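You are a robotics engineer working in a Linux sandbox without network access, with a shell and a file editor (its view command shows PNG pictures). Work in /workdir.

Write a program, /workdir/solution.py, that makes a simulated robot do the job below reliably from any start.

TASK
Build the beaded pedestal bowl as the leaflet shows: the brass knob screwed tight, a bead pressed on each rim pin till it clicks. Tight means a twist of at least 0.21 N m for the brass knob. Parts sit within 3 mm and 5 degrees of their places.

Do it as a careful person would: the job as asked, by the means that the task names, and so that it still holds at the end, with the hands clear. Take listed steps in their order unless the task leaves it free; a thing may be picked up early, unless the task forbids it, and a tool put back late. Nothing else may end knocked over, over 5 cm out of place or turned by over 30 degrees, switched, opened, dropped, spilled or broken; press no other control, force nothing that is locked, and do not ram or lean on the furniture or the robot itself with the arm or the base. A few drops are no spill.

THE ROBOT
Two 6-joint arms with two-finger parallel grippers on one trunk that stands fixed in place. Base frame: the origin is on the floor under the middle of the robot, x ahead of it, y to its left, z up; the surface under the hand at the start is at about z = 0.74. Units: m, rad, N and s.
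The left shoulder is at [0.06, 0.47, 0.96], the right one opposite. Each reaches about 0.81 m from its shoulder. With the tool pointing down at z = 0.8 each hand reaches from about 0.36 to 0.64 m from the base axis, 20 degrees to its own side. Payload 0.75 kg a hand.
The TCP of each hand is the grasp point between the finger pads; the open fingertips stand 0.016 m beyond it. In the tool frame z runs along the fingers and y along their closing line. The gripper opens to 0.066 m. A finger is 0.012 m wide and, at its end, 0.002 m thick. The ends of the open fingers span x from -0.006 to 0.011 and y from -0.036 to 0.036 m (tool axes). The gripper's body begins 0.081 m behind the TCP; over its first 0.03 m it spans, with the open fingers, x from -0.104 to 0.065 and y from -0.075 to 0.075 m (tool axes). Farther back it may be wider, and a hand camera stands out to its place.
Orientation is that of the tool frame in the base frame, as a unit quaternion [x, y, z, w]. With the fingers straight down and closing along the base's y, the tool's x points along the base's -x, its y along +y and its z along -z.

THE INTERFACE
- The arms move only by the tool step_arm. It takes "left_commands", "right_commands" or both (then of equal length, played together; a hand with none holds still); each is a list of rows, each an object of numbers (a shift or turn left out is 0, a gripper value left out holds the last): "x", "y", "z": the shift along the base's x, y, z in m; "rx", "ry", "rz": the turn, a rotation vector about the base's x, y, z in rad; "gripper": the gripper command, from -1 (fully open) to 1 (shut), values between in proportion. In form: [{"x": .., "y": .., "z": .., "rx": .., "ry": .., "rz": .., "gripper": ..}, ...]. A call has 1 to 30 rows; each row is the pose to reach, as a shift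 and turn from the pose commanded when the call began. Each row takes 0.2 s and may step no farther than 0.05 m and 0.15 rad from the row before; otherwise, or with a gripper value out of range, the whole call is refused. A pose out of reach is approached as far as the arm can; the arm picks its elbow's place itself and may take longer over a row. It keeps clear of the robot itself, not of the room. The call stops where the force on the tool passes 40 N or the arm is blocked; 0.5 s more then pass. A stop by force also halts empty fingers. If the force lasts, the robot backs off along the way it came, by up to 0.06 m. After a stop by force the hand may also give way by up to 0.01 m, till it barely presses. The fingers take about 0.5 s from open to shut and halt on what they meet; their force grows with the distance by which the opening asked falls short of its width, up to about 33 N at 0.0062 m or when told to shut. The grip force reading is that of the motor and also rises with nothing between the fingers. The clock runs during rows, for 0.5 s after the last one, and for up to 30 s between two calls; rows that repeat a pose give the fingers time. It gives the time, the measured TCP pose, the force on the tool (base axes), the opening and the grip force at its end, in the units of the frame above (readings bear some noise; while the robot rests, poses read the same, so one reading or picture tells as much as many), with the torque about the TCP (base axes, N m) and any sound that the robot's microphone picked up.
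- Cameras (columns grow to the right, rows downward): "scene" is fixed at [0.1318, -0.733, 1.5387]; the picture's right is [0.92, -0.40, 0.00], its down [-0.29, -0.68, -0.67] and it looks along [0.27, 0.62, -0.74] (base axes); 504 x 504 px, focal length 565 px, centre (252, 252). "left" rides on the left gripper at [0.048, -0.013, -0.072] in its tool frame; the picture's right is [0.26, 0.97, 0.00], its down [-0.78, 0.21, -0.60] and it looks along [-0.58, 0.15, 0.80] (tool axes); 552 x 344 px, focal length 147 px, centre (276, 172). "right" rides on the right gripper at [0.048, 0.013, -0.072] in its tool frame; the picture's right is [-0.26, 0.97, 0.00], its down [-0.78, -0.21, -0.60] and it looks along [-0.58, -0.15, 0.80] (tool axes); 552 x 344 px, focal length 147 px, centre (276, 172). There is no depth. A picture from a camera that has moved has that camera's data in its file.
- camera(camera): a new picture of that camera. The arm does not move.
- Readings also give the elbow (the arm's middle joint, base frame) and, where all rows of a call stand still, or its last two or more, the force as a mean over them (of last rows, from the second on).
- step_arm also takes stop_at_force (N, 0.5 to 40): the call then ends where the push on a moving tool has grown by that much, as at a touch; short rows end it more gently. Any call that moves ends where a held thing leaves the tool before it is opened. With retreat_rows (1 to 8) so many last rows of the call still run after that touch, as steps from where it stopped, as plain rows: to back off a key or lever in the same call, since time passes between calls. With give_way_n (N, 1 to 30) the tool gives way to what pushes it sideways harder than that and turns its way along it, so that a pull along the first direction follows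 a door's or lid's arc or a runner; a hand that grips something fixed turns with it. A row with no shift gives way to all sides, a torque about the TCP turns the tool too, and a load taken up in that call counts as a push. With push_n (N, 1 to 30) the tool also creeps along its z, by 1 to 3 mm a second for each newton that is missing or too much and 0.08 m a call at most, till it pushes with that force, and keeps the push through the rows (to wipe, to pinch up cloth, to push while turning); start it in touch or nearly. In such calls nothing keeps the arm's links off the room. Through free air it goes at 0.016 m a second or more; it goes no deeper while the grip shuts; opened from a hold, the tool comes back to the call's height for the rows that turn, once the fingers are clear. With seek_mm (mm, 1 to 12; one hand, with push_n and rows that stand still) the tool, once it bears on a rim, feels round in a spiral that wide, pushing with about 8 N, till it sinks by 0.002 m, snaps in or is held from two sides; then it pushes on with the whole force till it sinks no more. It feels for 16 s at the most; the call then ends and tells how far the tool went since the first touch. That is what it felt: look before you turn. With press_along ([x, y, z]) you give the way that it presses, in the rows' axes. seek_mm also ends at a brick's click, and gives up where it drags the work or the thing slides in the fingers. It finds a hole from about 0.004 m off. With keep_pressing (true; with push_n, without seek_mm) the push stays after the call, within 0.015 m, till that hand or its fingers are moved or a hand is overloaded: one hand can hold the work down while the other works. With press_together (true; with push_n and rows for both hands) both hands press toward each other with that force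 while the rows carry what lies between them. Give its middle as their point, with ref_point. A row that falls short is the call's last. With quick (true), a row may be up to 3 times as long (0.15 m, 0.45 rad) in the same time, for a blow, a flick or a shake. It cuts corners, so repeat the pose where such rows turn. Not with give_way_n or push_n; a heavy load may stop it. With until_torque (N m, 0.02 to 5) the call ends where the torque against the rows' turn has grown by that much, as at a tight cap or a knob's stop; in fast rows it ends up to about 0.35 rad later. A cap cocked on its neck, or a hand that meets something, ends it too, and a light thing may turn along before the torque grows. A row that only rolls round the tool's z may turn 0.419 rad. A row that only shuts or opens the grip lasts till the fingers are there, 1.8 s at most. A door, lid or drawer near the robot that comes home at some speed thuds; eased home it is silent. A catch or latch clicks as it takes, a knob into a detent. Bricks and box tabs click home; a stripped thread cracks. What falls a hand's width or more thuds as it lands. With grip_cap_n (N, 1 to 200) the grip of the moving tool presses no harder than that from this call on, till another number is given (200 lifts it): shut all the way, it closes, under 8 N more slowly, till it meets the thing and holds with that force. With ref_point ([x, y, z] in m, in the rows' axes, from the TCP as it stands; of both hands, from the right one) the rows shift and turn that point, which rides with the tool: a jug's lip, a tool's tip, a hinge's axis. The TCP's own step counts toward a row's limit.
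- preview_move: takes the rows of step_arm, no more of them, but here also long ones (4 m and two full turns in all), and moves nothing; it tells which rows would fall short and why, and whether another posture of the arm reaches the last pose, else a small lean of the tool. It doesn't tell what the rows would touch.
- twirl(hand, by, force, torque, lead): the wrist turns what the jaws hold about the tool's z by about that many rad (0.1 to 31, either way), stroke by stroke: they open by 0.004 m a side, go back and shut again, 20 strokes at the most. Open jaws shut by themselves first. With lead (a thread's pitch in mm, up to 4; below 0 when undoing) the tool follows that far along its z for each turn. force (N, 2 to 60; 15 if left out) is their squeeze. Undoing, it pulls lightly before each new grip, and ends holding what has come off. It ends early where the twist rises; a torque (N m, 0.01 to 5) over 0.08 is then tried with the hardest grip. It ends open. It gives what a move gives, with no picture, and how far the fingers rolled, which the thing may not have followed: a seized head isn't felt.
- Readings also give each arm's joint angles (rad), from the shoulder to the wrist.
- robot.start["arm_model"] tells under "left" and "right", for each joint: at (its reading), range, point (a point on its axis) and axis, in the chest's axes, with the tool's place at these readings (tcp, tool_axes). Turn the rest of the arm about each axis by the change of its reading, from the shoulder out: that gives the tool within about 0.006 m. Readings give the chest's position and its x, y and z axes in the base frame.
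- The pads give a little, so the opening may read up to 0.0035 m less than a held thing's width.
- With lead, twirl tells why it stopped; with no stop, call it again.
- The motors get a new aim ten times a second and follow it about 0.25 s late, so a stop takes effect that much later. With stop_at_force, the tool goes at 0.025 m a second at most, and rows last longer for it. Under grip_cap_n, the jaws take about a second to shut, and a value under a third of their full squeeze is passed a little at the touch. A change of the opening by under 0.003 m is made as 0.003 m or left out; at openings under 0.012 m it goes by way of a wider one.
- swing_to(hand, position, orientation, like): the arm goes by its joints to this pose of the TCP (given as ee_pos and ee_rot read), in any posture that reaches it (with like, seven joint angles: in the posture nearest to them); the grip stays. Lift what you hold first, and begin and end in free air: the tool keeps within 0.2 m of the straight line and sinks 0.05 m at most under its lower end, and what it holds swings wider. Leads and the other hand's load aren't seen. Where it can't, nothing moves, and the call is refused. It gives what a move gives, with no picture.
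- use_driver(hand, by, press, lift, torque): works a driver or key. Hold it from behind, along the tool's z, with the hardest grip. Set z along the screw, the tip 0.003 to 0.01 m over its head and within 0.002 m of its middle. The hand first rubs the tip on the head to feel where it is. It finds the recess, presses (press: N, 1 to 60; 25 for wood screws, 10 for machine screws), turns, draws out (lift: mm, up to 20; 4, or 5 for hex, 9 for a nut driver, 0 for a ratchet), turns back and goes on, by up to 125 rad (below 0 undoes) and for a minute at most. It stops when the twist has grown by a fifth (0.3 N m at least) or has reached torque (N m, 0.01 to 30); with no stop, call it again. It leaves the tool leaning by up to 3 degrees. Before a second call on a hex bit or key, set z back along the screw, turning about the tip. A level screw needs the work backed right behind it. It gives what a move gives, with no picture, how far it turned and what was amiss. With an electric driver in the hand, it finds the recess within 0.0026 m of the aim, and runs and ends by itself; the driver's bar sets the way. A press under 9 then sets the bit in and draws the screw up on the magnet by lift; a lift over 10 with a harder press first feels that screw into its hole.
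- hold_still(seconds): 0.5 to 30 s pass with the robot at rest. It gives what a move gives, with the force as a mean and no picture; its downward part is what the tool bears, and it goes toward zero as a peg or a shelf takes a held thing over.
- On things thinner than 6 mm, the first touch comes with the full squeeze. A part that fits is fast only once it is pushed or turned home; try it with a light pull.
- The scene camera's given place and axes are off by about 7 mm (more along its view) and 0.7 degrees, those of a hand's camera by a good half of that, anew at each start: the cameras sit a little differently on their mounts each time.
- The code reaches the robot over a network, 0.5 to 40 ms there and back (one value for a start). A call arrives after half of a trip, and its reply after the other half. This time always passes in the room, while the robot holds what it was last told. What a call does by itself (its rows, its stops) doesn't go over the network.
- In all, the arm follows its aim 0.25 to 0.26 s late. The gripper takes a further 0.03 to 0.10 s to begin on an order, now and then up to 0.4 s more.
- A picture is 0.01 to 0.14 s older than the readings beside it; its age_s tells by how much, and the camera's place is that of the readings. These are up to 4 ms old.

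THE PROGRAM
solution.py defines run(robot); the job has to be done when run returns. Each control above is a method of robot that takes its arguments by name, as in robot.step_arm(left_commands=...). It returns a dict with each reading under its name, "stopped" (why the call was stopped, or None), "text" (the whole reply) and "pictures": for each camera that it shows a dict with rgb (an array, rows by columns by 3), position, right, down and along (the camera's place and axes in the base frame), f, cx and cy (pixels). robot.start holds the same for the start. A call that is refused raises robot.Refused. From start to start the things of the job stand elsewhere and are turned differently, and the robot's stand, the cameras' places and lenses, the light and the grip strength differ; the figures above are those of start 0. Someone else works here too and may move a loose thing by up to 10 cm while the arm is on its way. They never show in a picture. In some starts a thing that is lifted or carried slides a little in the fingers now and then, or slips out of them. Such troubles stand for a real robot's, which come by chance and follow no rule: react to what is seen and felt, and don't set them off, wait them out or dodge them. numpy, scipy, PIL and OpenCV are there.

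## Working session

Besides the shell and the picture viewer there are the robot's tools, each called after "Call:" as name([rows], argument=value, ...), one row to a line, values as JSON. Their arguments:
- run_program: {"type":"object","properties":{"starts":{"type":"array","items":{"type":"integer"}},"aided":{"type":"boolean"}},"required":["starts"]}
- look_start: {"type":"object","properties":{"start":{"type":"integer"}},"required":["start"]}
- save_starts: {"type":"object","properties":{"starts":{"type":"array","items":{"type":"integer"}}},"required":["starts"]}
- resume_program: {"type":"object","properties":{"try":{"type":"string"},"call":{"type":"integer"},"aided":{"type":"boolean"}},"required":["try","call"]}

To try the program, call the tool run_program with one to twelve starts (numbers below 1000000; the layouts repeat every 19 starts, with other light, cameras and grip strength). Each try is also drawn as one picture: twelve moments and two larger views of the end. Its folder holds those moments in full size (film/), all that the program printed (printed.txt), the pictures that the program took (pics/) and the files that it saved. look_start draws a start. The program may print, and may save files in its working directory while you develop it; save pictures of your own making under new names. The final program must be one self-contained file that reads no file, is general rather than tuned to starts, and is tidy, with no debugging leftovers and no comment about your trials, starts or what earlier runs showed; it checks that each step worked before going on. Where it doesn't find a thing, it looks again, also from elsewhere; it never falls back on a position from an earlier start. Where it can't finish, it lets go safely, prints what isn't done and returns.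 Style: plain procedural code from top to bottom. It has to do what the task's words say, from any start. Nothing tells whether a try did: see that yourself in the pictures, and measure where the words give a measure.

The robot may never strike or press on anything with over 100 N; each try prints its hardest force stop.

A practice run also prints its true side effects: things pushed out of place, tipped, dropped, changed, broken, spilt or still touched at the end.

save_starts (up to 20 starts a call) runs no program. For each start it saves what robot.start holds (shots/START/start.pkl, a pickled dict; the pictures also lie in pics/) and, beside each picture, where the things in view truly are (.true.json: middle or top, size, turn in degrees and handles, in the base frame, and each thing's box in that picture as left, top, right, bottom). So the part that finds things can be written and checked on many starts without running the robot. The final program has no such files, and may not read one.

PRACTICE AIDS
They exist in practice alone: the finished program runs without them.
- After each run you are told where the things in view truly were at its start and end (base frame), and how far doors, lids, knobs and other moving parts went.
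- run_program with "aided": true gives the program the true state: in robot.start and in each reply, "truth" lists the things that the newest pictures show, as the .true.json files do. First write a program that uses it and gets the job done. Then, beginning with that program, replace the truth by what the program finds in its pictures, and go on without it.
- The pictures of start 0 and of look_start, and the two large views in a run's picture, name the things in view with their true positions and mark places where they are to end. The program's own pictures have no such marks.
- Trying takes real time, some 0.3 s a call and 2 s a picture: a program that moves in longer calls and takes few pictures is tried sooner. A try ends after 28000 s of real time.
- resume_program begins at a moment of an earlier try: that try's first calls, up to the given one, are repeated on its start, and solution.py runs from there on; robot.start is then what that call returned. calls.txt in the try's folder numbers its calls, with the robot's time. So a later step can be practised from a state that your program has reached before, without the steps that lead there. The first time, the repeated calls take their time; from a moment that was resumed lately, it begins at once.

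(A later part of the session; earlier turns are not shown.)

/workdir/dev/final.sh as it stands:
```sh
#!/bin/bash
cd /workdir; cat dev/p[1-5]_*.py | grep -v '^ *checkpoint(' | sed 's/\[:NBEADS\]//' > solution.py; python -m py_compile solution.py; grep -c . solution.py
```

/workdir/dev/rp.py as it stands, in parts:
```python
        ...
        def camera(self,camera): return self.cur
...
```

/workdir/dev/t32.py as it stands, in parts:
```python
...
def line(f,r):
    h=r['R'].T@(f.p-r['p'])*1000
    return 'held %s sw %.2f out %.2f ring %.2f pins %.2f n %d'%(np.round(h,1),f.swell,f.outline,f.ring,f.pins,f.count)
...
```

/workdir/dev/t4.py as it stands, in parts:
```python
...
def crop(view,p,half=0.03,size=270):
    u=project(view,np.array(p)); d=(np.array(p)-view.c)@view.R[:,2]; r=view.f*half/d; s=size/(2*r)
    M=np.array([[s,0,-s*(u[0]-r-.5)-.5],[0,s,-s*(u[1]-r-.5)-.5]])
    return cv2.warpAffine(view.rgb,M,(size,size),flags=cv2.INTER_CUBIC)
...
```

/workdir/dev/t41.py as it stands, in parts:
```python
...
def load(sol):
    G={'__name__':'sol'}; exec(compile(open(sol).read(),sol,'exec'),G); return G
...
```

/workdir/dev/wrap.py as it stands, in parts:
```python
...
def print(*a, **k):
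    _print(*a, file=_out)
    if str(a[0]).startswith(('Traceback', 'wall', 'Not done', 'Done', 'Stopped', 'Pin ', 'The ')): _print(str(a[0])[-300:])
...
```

```bash
cd /workdir && grep -n "plan_grip knob" runs/04[356]_start*/trace.txt | cut -c6-120; cat > solution.py <<'EOF'
import pickle, numpy as np
def run(robot):
    L=pickle.load(open('/workdir/runs/046_start402/log.pkl','rb'))
    def show(tag):
        r=robot.camera(camera='scene')
        print(tag,[(t['name'].split()[-1],t['yaw'],round(t['centre'][2]*1000,2)) for t in r['truth'] if t['name'].split()[-1] in('knob','plinth','dish')])
    show('start')
    for i in range(228,267):
        if L[i]['call']=='camera': continue
        r=getattr(robot,L[i]['call'])(**L[i]['args'])
        if i in (235,237,238,239,250,251,252,254,257,260,263,264,266): show('%d q6 %.3f T %.2f'%(i,r['right_joint angles'][6],r['right_wrist_torque'][2]))
EOF
```

```text
043_start100/trace.txt:49:plan_grip knob lean [-0. -0.] yaw 169 #111
043_start101/trace.txt:49:plan_grip knob lean [-0. -0.] yaw 169 #108
043_start205/trace.txt:49:plan_grip knob lean [-0. -0.] yaw 168 #109
043_start209/trace.txt:49:plan_grip knob lean [-0. -0.] yaw 169 #108
043_start210/trace.txt:49:plan_grip knob lean [-0. -0.] yaw 168 #116
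043_start210/trace.txt:54:plan_grip knob lean [ 0. -0.] yaw 120 #140
043_start300/trace.txt:49:plan_grip knob lean [-0. -0.] yaw 168 #105
043_start301/trace.txt:49:plan_grip knob lean [-0. -0.] yaw 167 #117
043_start302/trace.txt:49:plan_grip knob lean [-0. -0.] yaw 168 #105
043_start303/trace.txt:49:plan_grip knob lean [-0. -0.] yaw 168 #113
043_start304/trace.txt:55:plan_grip knob lean [-0. -0.] yaw 169 #131
045_start400/trace.txt:55:plan_grip knob lean [-0. -0.] yaw 168 #142
045_start402/trace.txt:49:plan_grip knob lean [-0. -0.] yaw 167 #118
045_start403/trace.txt:49:plan_grip knob lean [-0. -0.] yaw 165 #107
045_start405/trace.txt:49:plan_grip knob lean [-0. -0.] yaw 169 #116
045_start406/trace.txt:49:plan_grip knob lean [-0.  0.] yaw 169 #111
045_start407/trace.txt:49:plan_grip knob lean [-0. -0.] yaw 178 #112
046_start400/trace.txt:55:plan_grip knob lean [-0. -0.] yaw 169 #127
046_start402/trace.txt:49:plan_grip knob lean [-0. -0.] yaw 167 #107
046_start402/trace.txt:55:plan_grip knob lean [ 0. -0.] yaw 131 #131
046_start403/trace.txt:54:plan_grip knob lean [-0. -0.] yaw 165 #119
046_start405/trace.txt:85:plan_grip knob lean [-0. -0.] yaw 169 #211
```

Call:
resume_program(try="046_start402", call=227, aided=true)

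```text
start 402: the program ran to its end; ended at 491 s after 53 calls; force stops 0; side effects: none; picture: runs/047_start402/film.png
truly, at the start (base frame, m): marble plinth middle [0.449, -0.132, 0.801], turned -88.0 degrees; flared foot middle [0.31, -0.011, 0.772], turned -88.0 degrees; wooden collar middle [0.298, -0.106, 0.759], turned -88.0 degrees; fluted dish middle [0.441, 0.123, 0.781], turned -88.0 degrees; brass knob middle [0.3, -0.186, 0.756], turned -88.0 degrees; rim bead middle [0.313, -0.276, 0.766], turned -88.0 degrees; rim bead middle [0.314, -0.328, 0.766], turned -88.0 degrees; rim bead middle [0.316, -0.38, 0.766], turned -88.0 degrees; rim bead middle [0.317, -0.432, 0.766], turned -88.0 degrees; rim bead middle [0.383, -0.274, 0.766], turned -88.0 degrees; rim bead middle [0.384, -0.326, 0.766], turned -88.0 degrees; rim bead middle [0.386, -0.378, 0.766], turned -88.0 degrees; rim bead middle [0.387, -0.43, 0.766], turned -88.0 degrees; rim bead middle [0.453, -0.272, 0.766], turned -88.0 degrees; rim bead middle [0.454, -0.324, 0.766], turned -88.0 degrees; rim bead middle [0.456, -0.376, 0.766], turned -88.0 degrees
truly, at the end (base frame, m): marble plinth middle [0.446, -0.132, 0.801], turned -87.0 degrees; flared foot middle [0.446, -0.132, 0.79], turned -87.0 degrees; wooden collar middle [0.445, -0.132, 0.829], turned -88.0 degrees; fluted dish middle [0.445, -0.133, 0.877], turned -89.0 degrees; brass knob middle [0.446, -0.132, 0.856], turned -24.0 degrees; rim bead middle [0.313, -0.276, 0.766], turned -88.0 degrees; rim bead middle [0.314, -0.328, 0.766], turned -88.0 degrees; rim bead middle [0.316, -0.38, 0.766], turned -88.0 degrees; rim bead middle [0.317, -0.432, 0.766], turned -88.0 degrees; rim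 bead middle [0.383, -0.274, 0.766], turned -88.0 degrees; rim bead middle [0.384, -0.326, 0.766], turned -88.0 degrees; rim bead middle [0.386, -0.378, 0.766], turned -88.0 degrees; rim bead middle [0.387, -0.43, 0.766], turned -88.0 degrees; rim bead middle [0.453, -0.272, 0.766], turned -88.0 degrees; rim bead middle [0.456, -0.376, 0.766], turned -88.0 degrees; rim bead middle [0.457, -0.428, 0.766], turned -88.0 degrees
start [('plinth', -88.0, 801.0), ('dish', -88.0, 877.0), ('knob', -155.0, 857.0)]
235 q6 -2.402 T 0.04 [('plinth', -87.0, 802.0), ('dish', -88.0, 878.0), ('knob', -155.0, 857.0)]
237 q6 1.101 T 0.08 [('plinth', -87.0, 801.0), ('dish', -88.0, 877.0), ('knob', 8.0, 856.0)]
238 q6 1.782 T -0.13 [('plinth', -87.0, 801.0), ('dish', -88.0, 877.0), ('knob', -23.0, 856.0)]
239 q6 1.758 T -0.03 [('plinth', -87.0, 801.0), ('dish', -88.0, 877.0), ('knob', -23.0, 856.0)]
250 q6 -2.440 T -0.03 [('plinth', -87.0, 802.0), ('dish', -88.0, 878.0), ('knob', -23.0, 856.0)]
251 q6 -2.466 T -0.04 [('plinth', -87.0, 801.0), ('dish', -88.0, 877.0), ('knob', -23.0, 856.0)]
252 q6 -2.463 T 0.24 [('plinth', -87.0, 801.0), ('dish', -88.0, 877.0), ('knob', -23.0, 856.0)]
254 q6 -2.382 T 0.22 [('plinth', -87.0, 801.0), ('dish', -88.0, 877.0), ('knob', -23.0, 856.0)]
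257 q6 -2.251 T 0.13 [('plinth', -87.0, 801.0), ('dish', -88.0, 877.0), ('knob', -23.0, 856.0)]
260 q6 -2.143 T 0.33 [('plinth', -87.0, 801.0), ('dish', -88.0, 877.0), ('knob', -23.0, 856.0)]
263 q6 -2.025 T 0.26 [('plinth', -87.0, 801.0), ('dish', -89.0, 877.0), ('knob', -24.0, 856.0)]
264 q6 -1.998 T 0.04 [('plinth', -87.0, 801.0), ('dish', -89.0, 877.0), ('knob', -24.0, 856.0)]
266 q6 -1.991 T -0.03 [('plinth', -87.0, 801.0), ('dish', -89.0, 877.0), ('knob', -24.0, 856.0)]
```

```bash
cd /workdir && dev/final.sh && mkdir -p dev/bak048 && cp dev/p[1-5]_*.py dev/bak048/ && cp solution.py dev/final048.txt && diff dev/final044.txt solution.py | grep -c '^[<>]'; grep -n "checkpoint\|open(\|pickle\|print(" solution.py; awk 'length>135' solution.py | wc -l; python -m pyflakes solution.py 2>&1 | head
```

```text
1273
75
1318:            print('The %s slipped out of the fingers.' % part.name)
1551:                print('Pin %d: %s.' % (k + 1, trouble))
1573:        print('Stopped: %s.' % trouble)
1575:    print('Not done: ' + ', '.join(undone) if undone else 'Done.')
0
python3.13: No module named pyflakes
```

Call:
run_program(starts=[500,501,502,503,504,505,506,507,508,509,510,511])

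```text
start 500: the program ran to its end; ended at 1064 s after 680 calls; force stops 0; side effects: none; picture: runs/048_start500/film.png
truly, at the start (base frame, m): marble plinth middle [0.453, -0.147, 0.801], turned -90.0 degrees; flared foot middle [0.318, -0.022, 0.772], turned -90.0 degrees; wooden collar middle [0.303, -0.117, 0.759], turned -90.0 degrees; fluted dish middle [0.453, 0.108, 0.781], turned -90.0 degrees; brass knob middle [0.303, -0.197, 0.756], turned -90.0 degrees; rim bead middle [0.313, -0.287, 0.766], turned -90.0 degrees; rim bead middle [0.313, -0.339, 0.766], turned -90.0 degrees; rim bead middle [0.313, -0.391, 0.766], turned -90.0 degrees; rim bead middle [0.313, -0.443, 0.766], turned -90.0 degrees; rim bead middle [0.383, -0.287, 0.766], turned -90.0 degrees; rim bead middle [0.383, -0.339, 0.766], turned -90.0 degrees; rim bead middle [0.383, -0.391, 0.766], turned -90.0 degrees; rim bead middle [0.383, -0.443, 0.766], turned -90.0 degrees; rim bead middle [0.453, -0.287, 0.766], turned -90.0 degrees; rim bead middle [0.453, -0.339, 0.766], turned -90.0 degrees; rim bead middle [0.453, -0.391, 0.766], turned -90.0 degrees
truly, at the end (base frame, m): marble plinth middle [0.451, -0.149, 0.801], turned -91.0 degrees; flared foot middle [0.451, -0.149, 0.79], turned -91.0 degrees; wooden collar middle [0.452, -0.149, 0.829], turned -92.0 degrees; fluted dish middle [0.451, -0.149, 0.877], turned -92.0 degrees; brass knob middle [0.451, -0.149, 0.856], turned -66.0 degrees; rim bead middle [0.381, -0.185, 0.909], turned -91.0 degrees; rim bead middle [0.414, -0.079, 0.909], turned 148.0 degrees; rim bead middle [0.448, -0.228, 0.909], turned -91.0 degrees; rim bead middle [0.53, -0.152, 0.909], turned -165.0 degrees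; rim bead middle [0.488, -0.219, 0.909], turned -59.0 degrees; rim bead middle [0.384, -0.106, 0.909], turned -121.0 degrees; rim bead middle [0.521, -0.112, 0.909], turned -105.0 degrees; rim bead middle [0.454, -0.07, 0.909], turned -137.0 degrees; rim bead middle [0.409, -0.215, 0.909], turned -32.0 degrees; rim bead middle [0.493, -0.082, 0.909], turned 179.0 degrees; rim bead middle [0.372, -0.146, 0.909], turned -91.0 degrees
Done.

start 501: the program ran to its end; ended at 1163 s after 729 calls; force stops 0; side effects: none; picture: runs/048_start501/film.png
truly, at the start (base frame, m): marble plinth middle [0.456, -0.136, 0.801], turned -90.0 degrees; flared foot middle [0.321, -0.012, 0.772], turned -90.0 degrees; wooden collar middle [0.306, -0.107, 0.759], turned -90.0 degrees; fluted dish middle [0.455, 0.119, 0.781], turned -90.0 degrees; brass knob middle [0.307, -0.187, 0.756], turned -90.0 degrees; rim bead middle [0.317, -0.277, 0.766], turned -90.0 degrees; rim bead middle [0.317, -0.329, 0.766], turned -90.0 degrees; rim bead middle [0.317, -0.381, 0.766], turned -90.0 degrees; rim bead middle [0.318, -0.433, 0.766], turned -90.0 degrees; rim bead middle [0.387, -0.276, 0.766], turned -90.0 degrees; rim bead middle [0.387, -0.328, 0.766], turned -90.0 degrees; rim bead middle [0.387, -0.38, 0.766], turned -90.0 degrees; rim bead middle [0.388, -0.432, 0.766], turned -90.0 degrees; rim bead middle [0.457, -0.276, 0.766], turned -90.0 degrees; rim bead middle [0.457, -0.328, 0.766], turned -90.0 degrees; rim bead middle [0.457, -0.38, 0.766], turned -90.0 degrees
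truly, at the end (base frame, m): marble plinth middle [0.456, -0.137, 0.801], turned -89.0 degrees; flared foot middle [0.456, -0.137, 0.79], turned -89.0 degrees; wooden collar middle [0.456, -0.137, 0.829], turned -90.0 degrees; fluted dish middle [0.456, -0.137, 0.877], turned -90.0 degrees; brass knob middle [0.456, -0.137, 0.856], turned -65.0 degrees; rim bead middle [0.387, -0.176, 0.909], turned -90.0 degrees; rim bead middle [0.417, -0.069, 0.909], turned 150.0 degrees; rim bead middle [0.455, -0.216, 0.909], turned -91.0 degrees; rim bead middle [0.535, -0.138, 0.909], turned -164.0 degrees; rim bead middle [0.495, -0.206, 0.909], turned 166.0 degrees; rim bead middle [0.387, -0.097, 0.909], turned -128.0 degrees; rim bead middle [0.524, -0.098, 0.909], turned -97.0 degrees; rim bead middle [0.456, -0.058, 0.909], turned -151.0 degrees; rim bead middle [0.524, -0.177, 0.909], turned -107.0 degrees; rim bead middle [0.416, -0.205, 0.909], turned -33.0 degrees; rim bead middle [0.496, -0.069, 0.909], turned 180.0 degrees
Done.

start 502: the program ran to its end; ended at 1081 s after 679 calls; force stops 0; side effects: none; picture: runs/048_start502/film.png
truly, at the start (base frame, m): marble plinth middle [0.444, -0.169, 0.801], turned -87.0 degrees; flared foot middle [0.303, -0.051, 0.772], turned -87.0 degrees; wooden collar middle [0.293, -0.146, 0.759], turned -87.0 degrees; fluted dish middle [0.432, 0.086, 0.781], turned -87.0 degrees; brass knob middle [0.296, -0.226, 0.756], turned -87.0 degrees; rim bead middle [0.311, -0.316, 0.766], turned -87.0 degrees; rim bead middle [0.313, -0.367, 0.766], turned -87.0 degrees; rim bead middle [0.316, -0.419, 0.766], turned -87.0 degrees; rim bead middle [0.318, -0.471, 0.766], turned -87.0 degrees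; rim bead middle [0.381, -0.312, 0.766], turned -87.0 degrees; rim bead middle [0.383, -0.364, 0.766], turned -87.0 degrees; rim bead middle [0.386, -0.416, 0.766], turned -87.0 degrees; rim bead middle [0.388, -0.468, 0.766], turned -87.0 degrees; rim bead middle [0.451, -0.309, 0.766], turned -87.0 degrees; rim bead middle [0.453, -0.361, 0.766], turned -87.0 degrees; rim bead middle [0.456, -0.413, 0.766], turned -87.0 degrees
truly, at the end (base frame, m): marble plinth middle [0.458, -0.163, 0.801], turned -88.0 degrees; flared foot middle [0.458, -0.163, 0.79], turned -88.0 degrees; wooden collar middle [0.457, -0.163, 0.829], turned -89.0 degrees; fluted dish middle [0.458, -0.163, 0.877], turned -89.0 degrees; brass knob middle [0.458, -0.163, 0.856], turned -77.0 degrees; rim bead middle [0.39, -0.203, 0.909], turned -87.0 degrees; rim bead middle [0.496, -0.094, 0.909], turned 159.0 degrees; rim bead middle [0.537, -0.162, 0.909], turned -149.0 degrees; rim bead middle [0.498, -0.23, 0.909], turned -57.0 degrees; rim bead middle [0.389, -0.124, 0.909], turned -102.0 degrees; rim bead middle [0.526, -0.122, 0.909], turned -103.0 degrees; rim bead middle [0.457, -0.084, 0.909], turned -103.0 degrees; rim bead middle [0.527, -0.201, 0.909], turned -117.0 degrees; rim bead middle [0.419, -0.232, 0.909], turned -32.0 degrees; rim bead middle [0.417, -0.095, 0.909], turned -147.0 degrees; rim bead middle [0.379, -0.164, 0.909], turned -90.0 degrees
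Done.

start 503: the program ran to its end; ended at 1058 s after 658 calls; force stops 0; side effects: none; picture: runs/048_start503/film.png
truly, at the start (base frame, m): marble plinth middle [0.453, -0.147, 0.801], turned -90.0 degrees; flared foot middle [0.318, -0.022, 0.772], turned -90.0 degrees; wooden collar middle [0.303, -0.117, 0.759], turned -90.0 degrees; fluted dish middle [0.453, 0.108, 0.781], turned -90.0 degrees; brass knob middle [0.303, -0.197, 0.756], turned -90.0 degrees; rim bead middle [0.313, -0.287, 0.766], turned -90.0 degrees; rim bead middle [0.313, -0.339, 0.766], turned -90.0 degrees; rim bead middle [0.313, -0.391, 0.766], turned -90.0 degrees; rim bead middle [0.313, -0.443, 0.766], turned -90.0 degrees; rim bead middle [0.383, -0.287, 0.766], turned -90.0 degrees; rim bead middle [0.383, -0.339, 0.766], turned -90.0 degrees; rim bead middle [0.383, -0.391, 0.766], turned -90.0 degrees; rim bead middle [0.383, -0.443, 0.766], turned -90.0 degrees; rim bead middle [0.453, -0.339, 0.766], turned -90.0 degrees; rim bead middle [0.453, -0.391, 0.766], turned -90.0 degrees; rim bead middle [0.453, -0.443, 0.766], turned -90.0 degrees
truly, at the end (base frame, m): marble plinth middle [0.451, -0.149, 0.801], turned -90.0 degrees; flared foot middle [0.451, -0.149, 0.79], turned -90.0 degrees; wooden collar middle [0.451, -0.149, 0.829], turned -90.0 degrees; fluted dish middle [0.451, -0.148, 0.877], turned -91.0 degrees; brass knob middle [0.451, -0.149, 0.856], turned -67.0 degrees; rim bead middle [0.382, -0.187, 0.909], turned -91.0 degrees; rim bead middle [0.413, -0.079, 0.909], turned -150.0 degrees; rim bead middle [0.45, -0.227, 0.909], turned -90.0 degrees; rim bead middle [0.53, -0.15, 0.909], turned -149.0 degrees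; rim bead middle [0.489, -0.217, 0.909], turned -62.0 degrees; rim bead middle [0.383, -0.108, 0.909], turned -119.0 degrees; rim bead middle [0.52, -0.11, 0.909], turned -104.0 degrees; rim bead middle [0.452, -0.069, 0.909], turned -136.0 degrees; rim bead middle [0.519, -0.189, 0.909], turned -135.0 degrees; rim bead middle [0.41, -0.216, 0.909], turned -36.0 degrees; rim bead middle [0.492, -0.081, 0.909], turned -179.0 degrees
Done.

start 504: the program ran to its end; ended at 1006 s after 641 calls; force stops 0; side effects: none; picture: runs/048_start504/film.png
truly, at the start (base frame, m): marble plinth middle [0.453, -0.147, 0.801], turned -90.0 degrees; flared foot middle [0.318, -0.022, 0.772], turned -90.0 degrees; wooden collar middle [0.303, -0.117, 0.759], turned -90.0 degrees; fluted dish middle [0.453, 0.108, 0.781], turned -90.0 degrees; brass knob middle [0.303, -0.197, 0.756], turned -90.0 degrees; rim bead middle [0.313, -0.287, 0.766], turned -90.0 degrees; rim bead middle [0.313, -0.339, 0.766], turned -90.0 degrees; rim bead middle [0.313, -0.391, 0.766], turned -90.0 degrees; rim bead middle [0.313, -0.443, 0.766], turned -90.0 degrees; rim bead middle [0.383, -0.287, 0.766], turned -90.0 degrees; rim bead middle [0.383, -0.339, 0.766], turned -90.0 degrees; rim bead middle [0.383, -0.391, 0.766], turned -90.0 degrees; rim bead middle [0.383, -0.443, 0.766], turned -90.0 degrees; rim bead middle [0.453, -0.287, 0.766], turned -90.0 degrees; rim bead middle [0.453, -0.339, 0.766], turned -90.0 degrees; rim bead middle [0.453, -0.391, 0.766], turned -90.0 degrees
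truly, at the end (base frame, m): marble plinth middle [0.45, -0.148, 0.801], turned -90.0 degrees; flared foot middle [0.45, -0.148, 0.79], turned -90.0 degrees; wooden collar middle [0.45, -0.148, 0.829], turned -90.0 degrees; fluted dish middle [0.45, -0.148, 0.877], turned -91.0 degrees; brass knob middle [0.45, -0.148, 0.856], turned -67.0 degrees; rim bead middle [0.381, -0.187, 0.909], turned -89.0 degrees; rim bead middle [0.411, -0.079, 0.909], turned -151.0 degrees; rim bead middle [0.449, -0.227, 0.909], turned -92.0 degrees; rim bead middle [0.529, -0.149, 0.909], turned -151.0 degrees; rim bead middle [0.489, -0.217, 0.909], turned -76.0 degrees; rim bead middle [0.382, -0.108, 0.909], turned -120.0 degrees; rim bead middle [0.519, -0.11, 0.909], turned -121.0 degrees; rim bead middle [0.451, -0.069, 0.909], turned -135.0 degrees; rim bead middle [0.518, -0.189, 0.909], turned -106.0 degrees; rim bead middle [0.41, -0.216, 0.909], turned -35.0 degrees; rim bead middle [0.49, -0.08, 0.909], turned 164.0 degrees
Done.

start 505: the program ran to its end; ended at 1040 s after 662 calls; force stops 0; side effects: none; picture: runs/048_start505/film.png
truly, at the start (base frame, m): marble plinth middle [0.453, -0.147, 0.801], turned -90.0 degrees; flared foot middle [0.318, -0.022, 0.772], turned -90.0 degrees; wooden collar middle [0.303, -0.117, 0.759], turned -90.0 degrees; fluted dish middle [0.453, 0.108, 0.781], turned -90.0 degrees; brass knob middle [0.303, -0.197, 0.756], turned -90.0 degrees; rim bead middle [0.313, -0.287, 0.766], turned -90.0 degrees; rim bead middle [0.313, -0.339, 0.766], turned -90.0 degrees; rim bead middle [0.313, -0.391, 0.766], turned -90.0 degrees; rim bead middle [0.313, -0.443, 0.766], turned -90.0 degrees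; rim bead middle [0.383, -0.287, 0.766], turned -90.0 degrees; rim bead middle [0.383, -0.339, 0.766], turned -90.0 degrees; rim bead middle [0.383, -0.391, 0.766], turned -90.0 degrees; rim bead middle [0.383, -0.443, 0.766], turned -90.0 degrees; rim bead middle [0.453, -0.287, 0.766], turned -90.0 degrees; rim bead middle [0.453, -0.339, 0.766], turned -90.0 degrees; rim bead middle [0.453, -0.391, 0.766], turned -90.0 degrees
truly, at the end (base frame, m): marble plinth middle [0.453, -0.15, 0.801], turned -92.0 degrees; flared foot middle [0.453, -0.15, 0.79], turned -92.0 degrees; wooden collar middle [0.453, -0.149, 0.829], turned -92.0 degrees; fluted dish middle [0.453, -0.149, 0.877], turned -94.0 degrees; brass knob middle [0.453, -0.15, 0.856], turned -66.0 degrees; rim bead middle [0.382, -0.184, 0.909], turned -92.0 degrees; rim bead middle [0.417, -0.078, 0.909], turned 149.0 degrees; rim bead middle [0.448, -0.228, 0.909], turned -92.0 degrees; rim bead middle [0.531, -0.154, 0.909], turned -168.0 degrees; rim bead middle [0.488, -0.22, 0.909], turned -76.0 degrees; rim bead middle [0.387, -0.106, 0.909], turned -119.0 degrees; rim bead middle [0.523, -0.114, 0.909], turned -108.0 degrees; rim bead middle [0.457, -0.07, 0.909], turned -137.0 degrees; rim bead middle [0.518, -0.193, 0.909], turned -138.0 degrees; rim bead middle [0.409, -0.215, 0.909], turned -30.0 degrees; rim bead middle [0.496, -0.083, 0.909], turned -177.0 degrees
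Done.

start 506: the program ran to its end; ended at 1033 s after 644 calls; force stops 0; side effects: none; picture: runs/048_start506/film.png
truly, at the start (base frame, m): marble plinth middle [0.453, -0.147, 0.801], turned -90.0 degrees; flared foot middle [0.318, -0.022, 0.772], turned -90.0 degrees; wooden collar middle [0.303, -0.117, 0.759], turned -90.0 degrees; fluted dish middle [0.453, 0.108, 0.781], turned -90.0 degrees; brass knob middle [0.303, -0.197, 0.756], turned -90.0 degrees; rim bead middle [0.313, -0.287, 0.766], turned -90.0 degrees; rim bead middle [0.313, -0.339, 0.766], turned -90.0 degrees; rim bead middle [0.313, -0.391, 0.766], turned -90.0 degrees; rim bead middle [0.313, -0.443, 0.766], turned -90.0 degrees; rim bead middle [0.383, -0.287, 0.766], turned -90.0 degrees; rim bead middle [0.383, -0.339, 0.766], turned -90.0 degrees; rim bead middle [0.383, -0.391, 0.766], turned -90.0 degrees; rim bead middle [0.383, -0.443, 0.766], turned -90.0 degrees; rim bead middle [0.453, -0.287, 0.766], turned -90.0 degrees; rim bead middle [0.453, -0.339, 0.766], turned -90.0 degrees; rim bead middle [0.453, -0.391, 0.766], turned -90.0 degrees
truly, at the end (base frame, m): marble plinth middle [0.449, -0.15, 0.801], turned -89.0 degrees; flared foot middle [0.449, -0.151, 0.79], turned -89.0 degrees; fluted dish middle [0.449, -0.151, 0.877], turned -91.0 degrees; brass knob middle [0.449, -0.15, 0.856], turned -62.0 degrees; rim bead middle [0.38, -0.19, 0.909], turned -92.0 degrees; rim bead middle [0.41, -0.082, 0.909], turned -151.0 degrees; rim bead middle [0.448, -0.23, 0.909], turned -92.0 degrees; rim bead middle [0.528, -0.151, 0.909], turned -152.0 degrees; rim bead middle [0.488, -0.219, 0.909], turned -76.0 degrees; rim bead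 middle [0.381, -0.111, 0.909], turned -119.0 degrees; rim bead middle [0.518, -0.112, 0.909], turned -122.0 degrees; rim bead middle [0.45, -0.072, 0.909], turned -122.0 degrees; rim bead middle [0.517, -0.191, 0.909], turned -127.0 degrees; rim bead middle [0.409, -0.219, 0.909], turned -48.0 degrees; rim bead middle [0.489, -0.083, 0.909], turned 165.0 degrees; rim bead middle [0.37, -0.15, 0.909], turned -91.0 degrees
Done.

start 507: the program ran to its end; ended at 1321 s after 801 calls; force stops 0; side effects: none; picture: runs/048_start507/film.png
truly, at the start (base frame, m): marble plinth middle [0.453, -0.147, 0.801], turned -90.0 degrees; flared foot middle [0.318, -0.022, 0.772], turned -90.0 degrees; wooden collar middle [0.303, -0.117, 0.759], turned -90.0 degrees; fluted dish middle [0.453, 0.108, 0.781], turned -90.0 degrees; brass knob middle [0.303, -0.197, 0.756], turned -90.0 degrees; rim bead middle [0.313, -0.287, 0.766], turned -90.0 degrees; rim bead middle [0.313, -0.339, 0.766], turned -90.0 degrees; rim bead middle [0.313, -0.391, 0.766], turned -90.0 degrees; rim bead middle [0.313, -0.443, 0.766], turned -90.0 degrees; rim bead middle [0.383, -0.287, 0.766], turned -90.0 degrees; rim bead middle [0.383, -0.339, 0.766], turned -90.0 degrees; rim bead middle [0.383, -0.391, 0.766], turned -90.0 degrees; rim bead middle [0.383, -0.443, 0.766], turned -90.0 degrees; rim bead middle [0.453, -0.287, 0.766], turned -90.0 degrees; rim bead middle [0.453, -0.339, 0.766], turned -90.0 degrees; rim bead middle [0.453, -0.391, 0.766], turned -90.0 degrees
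truly, at the end (base frame, m): marble plinth middle [0.453, -0.148, 0.801], turned -91.0 degrees; flared foot middle [0.452, -0.148, 0.79], turned -91.0 degrees; wooden collar middle [0.452, -0.148, 0.829], turned -91.0 degrees; fluted dish middle [0.452, -0.148, 0.877], turned -91.0 degrees; brass knob middle [0.453, -0.148, 0.856], turned -65.0 degrees; rim bead middle [0.383, -0.186, 0.909], turned -92.0 degrees; rim bead middle [0.413, -0.079, 0.909], turned -165.0 degrees; rim bead middle [0.451, -0.227, 0.909], turned -92.0 degrees; rim bead middle [0.531, -0.149, 0.909], turned -150.0 degrees; rim bead middle [0.49, -0.217, 0.909], turned -77.0 degrees; rim bead middle [0.384, -0.107, 0.909], turned -119.0 degrees; rim bead middle [0.521, -0.109, 0.909], turned -121.0 degrees; rim bead middle [0.453, -0.069, 0.909], turned -134.0 degrees; rim bead middle [0.52, -0.188, 0.909], turned -119.0 degrees; rim bead middle [0.411, -0.216, 0.909], turned -27.0 degrees; rim bead middle [0.492, -0.08, 0.909], turned 163.0 degrees
Done.

start 508: the program ran to its end; ended at 1028 s after 660 calls; force stops 0; side effects: none; picture: runs/048_start508/film.png
truly, at the start (base frame, m): marble plinth middle [0.453, -0.147, 0.801], turned -90.0 degrees; flared foot middle [0.318, -0.022, 0.772], turned -90.0 degrees; wooden collar middle [0.303, -0.117, 0.759], turned -90.0 degrees; fluted dish middle [0.453, 0.108, 0.781], turned -90.0 degrees; brass knob middle [0.303, -0.197, 0.756], turned -90.0 degrees; rim bead middle [0.313, -0.287, 0.766], turned -90.0 degrees; rim bead middle [0.313, -0.339, 0.766], turned -90.0 degrees; rim bead middle [0.313, -0.391, 0.766], turned -90.0 degrees; rim bead middle [0.313, -0.443, 0.766], turned -90.0 degrees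; rim bead middle [0.383, -0.287, 0.766], turned -90.0 degrees; rim bead middle [0.383, -0.339, 0.766], turned -90.0 degrees; rim bead middle [0.383, -0.391, 0.766], turned -90.0 degrees; rim bead middle [0.383, -0.443, 0.766], turned -90.0 degrees; rim bead middle [0.453, -0.287, 0.766], turned -90.0 degrees; rim bead middle [0.453, -0.339, 0.766], turned -90.0 degrees; rim bead middle [0.453, -0.391, 0.766], turned -90.0 degrees
truly, at the end (base frame, m): marble plinth middle [0.452, -0.148, 0.801], turned -91.0 degrees; flared foot middle [0.451, -0.149, 0.79], turned -91.0 degrees; wooden collar middle [0.452, -0.148, 0.829], turned -91.0 degrees; fluted dish middle [0.451, -0.149, 0.877], turned -92.0 degrees; brass knob middle [0.452, -0.148, 0.856], turned -67.0 degrees; rim bead middle [0.381, -0.186, 0.909], turned -94.0 degrees; rim bead middle [0.414, -0.079, 0.909], turned 150.0 degrees; rim bead middle [0.449, -0.228, 0.909], turned -91.0 degrees; rim bead middle [0.53, -0.151, 0.909], turned -175.0 degrees; rim bead middle [0.488, -0.218, 0.909], turned -59.0 degrees; rim bead middle [0.384, -0.107, 0.909], turned -121.0 degrees; rim bead middle [0.521, -0.111, 0.909], turned -105.0 degrees; rim bead middle [0.454, -0.07, 0.909], turned -139.0 degrees; rim bead middle [0.518, -0.19, 0.909], turned -124.0 degrees; rim bead middle [0.409, -0.216, 0.909], turned -29.0 degrees; rim bead middle [0.493, -0.082, 0.909], turned -179.0 degrees
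Done.

start 509: the program ran to its end; ended at 1087 s after 687 calls; force stops 0; side effects: none; picture: runs/048_start509/film.png
truly, at the start (base frame, m): marble plinth middle [0.455, -0.15, 0.801], turned -90.0 degrees; flared foot middle [0.32, -0.025, 0.772], turned -90.0 degrees; wooden collar middle [0.305, -0.12, 0.759], turned -90.0 degrees; fluted dish middle [0.456, 0.105, 0.781], turned -90.0 degrees; brass knob middle [0.305, -0.2, 0.756], turned -90.0 degrees; rim bead middle [0.314, -0.29, 0.766], turned -90.0 degrees; rim bead middle [0.314, -0.342, 0.766], turned -90.0 degrees; rim bead middle [0.314, -0.394, 0.766], turned -90.0 degrees; rim bead middle [0.313, -0.446, 0.766], turned -90.0 degrees; rim bead middle [0.384, -0.29, 0.766], turned -90.0 degrees; rim bead middle [0.384, -0.342, 0.766], turned -90.0 degrees; rim bead middle [0.384, -0.394, 0.766], turned -90.0 degrees; rim bead middle [0.383, -0.446, 0.766], turned -90.0 degrees; rim bead middle [0.454, -0.29, 0.766], turned -90.0 degrees; rim bead middle [0.454, -0.342, 0.766], turned -90.0 degrees; rim bead middle [0.454, -0.394, 0.766], turned -90.0 degrees
truly, at the end (base frame, m): marble plinth middle [0.456, -0.151, 0.801], turned -91.0 degrees; flared foot middle [0.456, -0.151, 0.79], turned -91.0 degrees; wooden collar middle [0.455, -0.151, 0.829], turned -63.0 degrees; fluted dish middle [0.456, -0.151, 0.877], turned -88.0 degrees; brass knob middle [0.456, -0.151, 0.856], turned -67.0 degrees; rim bead middle [0.389, -0.192, 0.909], turned -91.0 degrees; rim bead middle [0.415, -0.083, 0.909], turned -150.0 degrees; rim bead middle [0.458, -0.23, 0.909], turned -91.0 degrees; rim bead middle [0.535, -0.149, 0.909], turned -168.0 degrees; rim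 bead middle [0.497, -0.218, 0.909], turned 167.0 degrees; rim bead middle [0.386, -0.113, 0.909], turned -118.0 degrees; rim bead middle [0.523, -0.109, 0.909], turned -107.0 degrees; rim bead middle [0.454, -0.072, 0.909], turned -139.0 degrees; rim bead middle [0.525, -0.188, 0.909], turned -122.0 degrees; rim bead middle [0.418, -0.22, 0.909], turned -35.0 degrees; rim bead middle [0.494, -0.081, 0.909], turned -164.0 degrees
Done.

start 510: the program ran to its end; ended at 1102 s after 685 calls; force stops 0; side effects: none; picture: runs/048_start510/film.png
truly, at the start (base frame, m): marble plinth middle [0.457, -0.158, 0.801], turned -90.0 degrees; flared foot middle [0.322, -0.032, 0.772], turned -90.0 degrees; wooden collar middle [0.307, -0.127, 0.759], turned -90.0 degrees; fluted dish middle [0.458, 0.097, 0.781], turned -90.0 degrees; brass knob middle [0.307, -0.207, 0.756], turned -90.0 degrees; rim bead middle [0.316, -0.297, 0.766], turned -90.0 degrees; rim bead middle [0.316, -0.349, 0.766], turned -90.0 degrees; rim bead middle [0.316, -0.401, 0.766], turned -90.0 degrees; rim bead middle [0.315, -0.453, 0.766], turned -90.0 degrees; rim bead middle [0.386, -0.297, 0.766], turned -90.0 degrees; rim bead middle [0.386, -0.349, 0.766], turned -90.0 degrees; rim bead middle [0.386, -0.401, 0.766], turned -90.0 degrees; rim bead middle [0.385, -0.453, 0.766], turned -90.0 degrees; rim bead middle [0.456, -0.298, 0.766], turned -90.0 degrees; rim bead middle [0.456, -0.35, 0.766], turned -90.0 degrees; rim bead middle [0.456, -0.402, 0.766], turned -90.0 degrees
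truly, at the end (base frame, m): marble plinth middle [0.456, -0.159, 0.801], turned -91.0 degrees; flared foot middle [0.456, -0.159, 0.79], turned -91.0 degrees; wooden collar middle [0.456, -0.158, 0.829], turned -91.0 degrees; fluted dish middle [0.456, -0.158, 0.877], turned -91.0 degrees; brass knob middle [0.456, -0.159, 0.856], turned -65.0 degrees; rim bead middle [0.387, -0.197, 0.909], turned -91.0 degrees; rim bead middle [0.417, -0.089, 0.909], turned 151.0 degrees; rim bead middle [0.455, -0.237, 0.909], turned -91.0 degrees; rim bead middle [0.535, -0.159, 0.909], turned -149.0 degrees; rim bead middle [0.495, -0.227, 0.909], turned 165.0 degrees; rim bead middle [0.388, -0.118, 0.909], turned -106.0 degrees; rim bead middle [0.525, -0.12, 0.909], turned -105.0 degrees; rim bead middle [0.524, -0.199, 0.909], turned -120.0 degrees; rim bead middle [0.416, -0.226, 0.909], turned -32.0 degrees; rim bead middle [0.496, -0.09, 0.909], turned -177.0 degrees; rim bead middle [0.377, -0.157, 0.909], turned -91.0 degrees
Done.

start 511: the program ran to its end; ended at 1061 s after 680 calls; force stops 0; side effects: none; picture: runs/048_start511/film.png
truly, at the start (base frame, m): marble plinth middle [0.453, -0.147, 0.801], turned -90.0 degrees; flared foot middle [0.318, -0.022, 0.772], turned -90.0 degrees; wooden collar middle [0.303, -0.117, 0.759], turned -90.0 degrees; fluted dish middle [0.453, 0.108, 0.781], turned -90.0 degrees; brass knob middle [0.303, -0.197, 0.756], turned -90.0 degrees; rim bead middle [0.313, -0.287, 0.766], turned -90.0 degrees; rim bead middle [0.313, -0.339, 0.766], turned -90.0 degrees; rim bead middle [0.313, -0.391, 0.766], turned -90.0 degrees; rim bead middle [0.313, -0.443, 0.766], turned -90.0 degrees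; rim bead middle [0.383, -0.287, 0.766], turned -90.0 degrees; rim bead middle [0.383, -0.339, 0.766], turned -90.0 degrees; rim bead middle [0.383, -0.391, 0.766], turned -90.0 degrees; rim bead middle [0.383, -0.443, 0.766], turned -90.0 degrees; rim bead middle [0.453, -0.287, 0.766], turned -90.0 degrees; rim bead middle [0.453, -0.339, 0.766], turned -90.0 degrees; rim bead middle [0.453, -0.391, 0.766], turned -90.0 degrees
truly, at the end (base frame, m): marble plinth middle [0.451, -0.148, 0.801], turned -90.0 degrees; flared foot middle [0.451, -0.148, 0.79], turned -96.0 degrees; wooden collar middle [0.45, -0.148, 0.829], turned -90.0 degrees; fluted dish middle [0.45, -0.148, 0.877], turned -91.0 degrees; brass knob middle [0.451, -0.148, 0.856], turned -65.0 degrees; rim bead middle [0.381, -0.185, 0.909], turned -76.0 degrees; rim bead middle [0.413, -0.078, 0.909], turned 150.0 degrees; rim bead middle [0.448, -0.227, 0.909], turned -89.0 degrees; rim bead middle [0.529, -0.15, 0.909], turned -150.0 degrees; rim bead middle [0.488, -0.217, 0.909], turned -58.0 degrees; rim bead middle [0.383, -0.106, 0.909], turned -120.0 degrees; rim bead middle [0.52, -0.11, 0.909], turned -104.0 degrees; rim bead middle [0.452, -0.069, 0.909], turned -133.0 degrees; rim bead middle [0.518, -0.189, 0.909], turned -123.0 degrees; rim bead middle [0.409, -0.215, 0.909], turned -28.0 degrees; rim bead middle [0.492, -0.08, 0.909], turned 178.0 degrees
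Done.
```

```bash
cd /workdir && cmp solution.py dev/final048.txt && echo same; for s in 500 501 502 503 504 505 506 507 508 509 510 511; do echo "$s snaps $(grep -c snap runs/048_start$s/calls.txt) thuds $(grep -c thud runs/048_start$s/calls.txt) holds $(grep -c hold_still runs/048_start$s/calls.txt) pics $(ls runs/048_start$s/pics/*.png | wc -l)"; done; head -c 1200 runs/048_start502/calls.txt; ls runs/048_start502 runs/048_start502/film; cat dev/sheet.py
```

```text
same
500 snaps 0 thuds 0 holds 0 pics 142
501 snaps 0 thuds 0 holds 0 pics 142
502 snaps 0 thuds 0 holds 0 pics 147
503 snaps 0 thuds 0 holds 0 pics 142
504 snaps 0 thuds 0 holds 0 pics 142
505 snaps 0 thuds 0 holds 0 pics 142
506 snaps 0 thuds 0 holds 0 pics 142
507 snaps 0 thuds 0 holds 0 pics 177
508 snaps 0 thuds 0 holds 0 pics 142
509 snaps 0 thuds 0 holds 0 pics 150
510 snaps 0 thuds 0 holds 0 pics 142
511 snaps 0 thuds 0 holds 0 pics 149
1 3.0 s step_arm
2 4.2 s swing_to
3 4.2 s camera
4 6.2 s step_arm
5 6.3 s camera
6 10.0 s step_arm
7 10.0 s camera
8 12.4 s step_arm
9 12.5 s camera
10 16.5 s step_arm
11 16.6 s camera
12 19.8 s step_arm
13 19.9 s camera
14 22.9 s step_arm
15 23.0 s camera
16 26.3 s step_arm
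17 26.4 s camera
18 27.8 s step_arm
19 27.8 s camera
20 30.6 s step_arm
21 30.6 s camera
22 34.8 s step_arm
23 34.9 s camera
24 37.7 s step_arm
25 37.7 s camera
26 50.5 s step_arm
27 50.6 s camera
28 52.1 s step_arm
29 52.2 s camera
30 54.1 s step_arm
31 55.9 s step_arm
32 57.6 s step_arm
33 59.1 s step_arm
34 60.2 s step_arm
35 60.3 s camera
36 62.3 s step_arm
37 63.2 s step_arm
38 63.2 s camera
39 65.2 s step_arm
40 65.3 s camera
41 68.5 s step_arm
42 68.6 s camera
43 70.4 s step_arm
44 72.1 s step_arm
45 73.9 s step_arm
46 75.6 s step_arm
47 75.7 s camera
48 77.7 s step_arm
49 79.3 s step_arm
50 79.3 s camera
51 80.3 s step_arm
52 82.3 s step_arm
53 84.9 s step_arm
54 84.9 s camera
55 86.4 s step_arm
56 86.4 s camera
57 88.3 s step_arm
58 90.0 s step_arm
59 91.8 s step_arm
60 93.5 s step_arm
61 95.3 s step_arm
62 97.0 s step_arm
63 98.8 s step_arm
64 99.7 s step_arm
65 100.9 s step_arm
66 100.9 s camera
67 1runs/048_start502:
calls.txt
film
film.png
pics
printed.txt
solution.py

runs/048_start502/film:
00_0s.png
01_51s.png
02_85s.png
03_121s.png
04_173s.png
05_253s.png
06_357s.png
07_507s.png
08_697s.png
09_820s.png
10_958s.png
11_1081s.png
import sys,glob,os
from PIL import Image, ImageDraw
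run,a,b,out=sys.argv[1],int(sys.argv[2]),int(sys.argv[3]),sys.argv[4]
cols=int(sys.argv[5]) if len(sys.argv)>5 else 4
fs=[f for f in sorted(glob.glob(f'runs/{run}/pics/*_right.png')) if a<=int(os.path.basename(f).split('_')[0])<=b]
w,h=414,258
im=Image.new('RGB',(cols*w,((len(fs)+cols-1)//cols)*h))
for i,f in enumerate(fs):
    t=Image.open(f).resize((w,h)); ImageDraw.Draw(t).text((4,4),os.path.basename(f)[:3],fill=(255,0,0)); im.paste(t,((i%cols)*w,(i//cols)*h))
im.save(out); print(len(fs))
```

View /workdir/runs/048_start502/film.png

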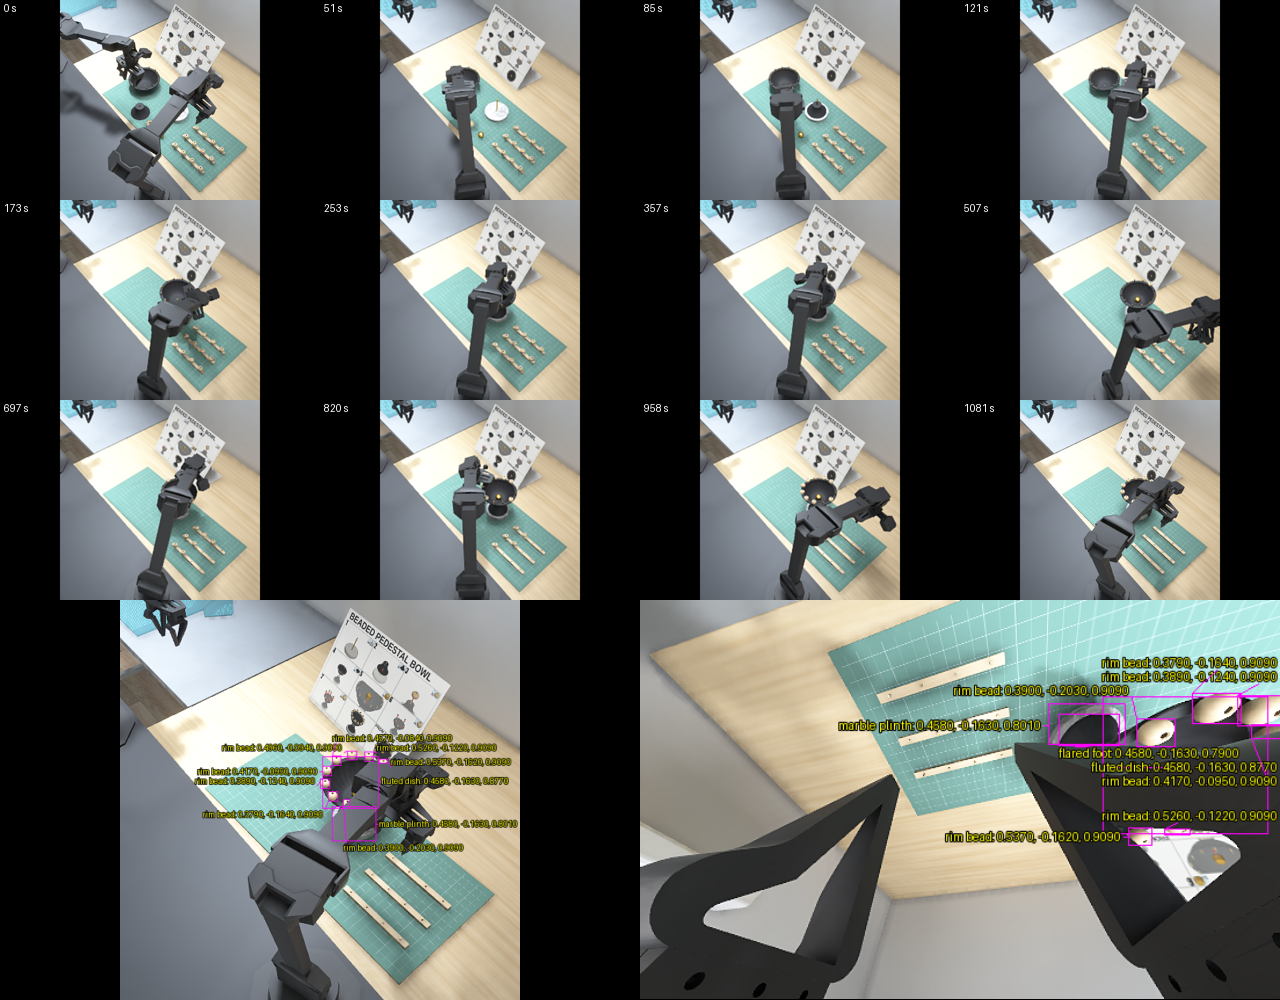

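```bash
cd /workdir && python - <<'EOF'
from PIL import Image, ImageDraw
import glob
fs=sorted(glob.glob('runs/048_start502/film/*.png'))
print(Image.open(fs[0]).size)
W=Image.open(fs[0]).size[0]; k=W/504
im=Image.new('RGB',(4*400,3*400))
for i,f in enumerate(fs):
    t=Image.open(f).crop([int(v*k) for v in (230,190,360,320)]).resize((400,400),Image.BICUBIC); d=ImageDraw.Draw(t)
    for g in range(0,400,50): d.line([(g,0),(g,400)],fill=(255,0,0),width=1) if g==200 else None
    d.line([(0,300),(400,300)],fill=(255,0,0)); d.text((4,4),f.split('/')[-1],fill=(255,0,0))
    im.paste(t,((i%4)*400,(i//4)*400))
im.save('/tmp/f502.png')
EOF
ls runs/048_start502/pics | head -5; grep camera runs/048_start502/calls.txt | awk '{printf "%s:%s ", $1,$2}'
```

```text
(640, 400)
000_left.json
000_left.png
000_right.json
000_right.png
000_scene.json
3:4.2 5:6.3 7:10.0 9:12.5 11:16.6 13:19.9 15:23.0 17:26.4 19:27.8 21:30.6 23:34.9 25:37.7 27:50.6 29:52.2 35:60.3 38:63.2 40:65.3 42:68.6 47:75.7 50:79.3 54:84.9 56:86.4 66:100.9 69:105.0 71:106.1 73:107.4 82:121.1 85:124.6 89:132.0 91:133.7 96:139.8 99:146.1 101:151.2 103:155.3 110:169.8 113:174.9 118:189.6 120:191.1 125:197.5 128:202.1 130:204.0 132:205.3 134:207.7 243:445.0 245:446.5 254:459.4 257:467.5 259:469.1 261:470.3 266:478.1 270:482.6 277:493.3 279:494.8 286:504.1 289:509.9 291:511.6 293:513.1 302:528.0 307:538.1 316:554.7 318:556.2 325:565.5 328:571.7 330:573.5 332:574.9 339:586.4 343:595.2 353:613.5 355:615.0 361:622.6 364:628.2 366:630.0 368:631.1 370:633.8 374:638.5 383:651.7 385:653.4 392:662.9 395:668.5 397:670.1 399:671.3 404:679.0 406:681.0 409:684.4 411:686.8 413:688.2 419:697.4 423:702.2 433:717.1 435:718.6 443:729.6 447:741.8 449:743.5 451:744.6 459:756.8 463:761.7 472:778.7 474:780.2 483:793.1 487:806.5 489:808.3 491:809.6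 497:818.6 501:824.2 510:841.9 512:843.4 518:851.1 521:856.3 523:858.0 525:859.4 532:870.5 537:881.2 548:899.9 550:901.5 555:907.4 558:912.6 560:914.4 562:915.8 566:922.7 570:931.3 577:946.2 579:947.9 585:955.6 588:961.6 590:963.5 592:964.8 597:973.1 601:977.5 611:990.7 613:992.2 618:998.0 621:1003.0 623:1005.0 625:1006.4 633:1019.5 637:1024.0 646:1036.0 648:1037.6 656:1048.6 659:1055.3 661:1057.0 663:1058.4 665:1061.0 669:1065.9 
```

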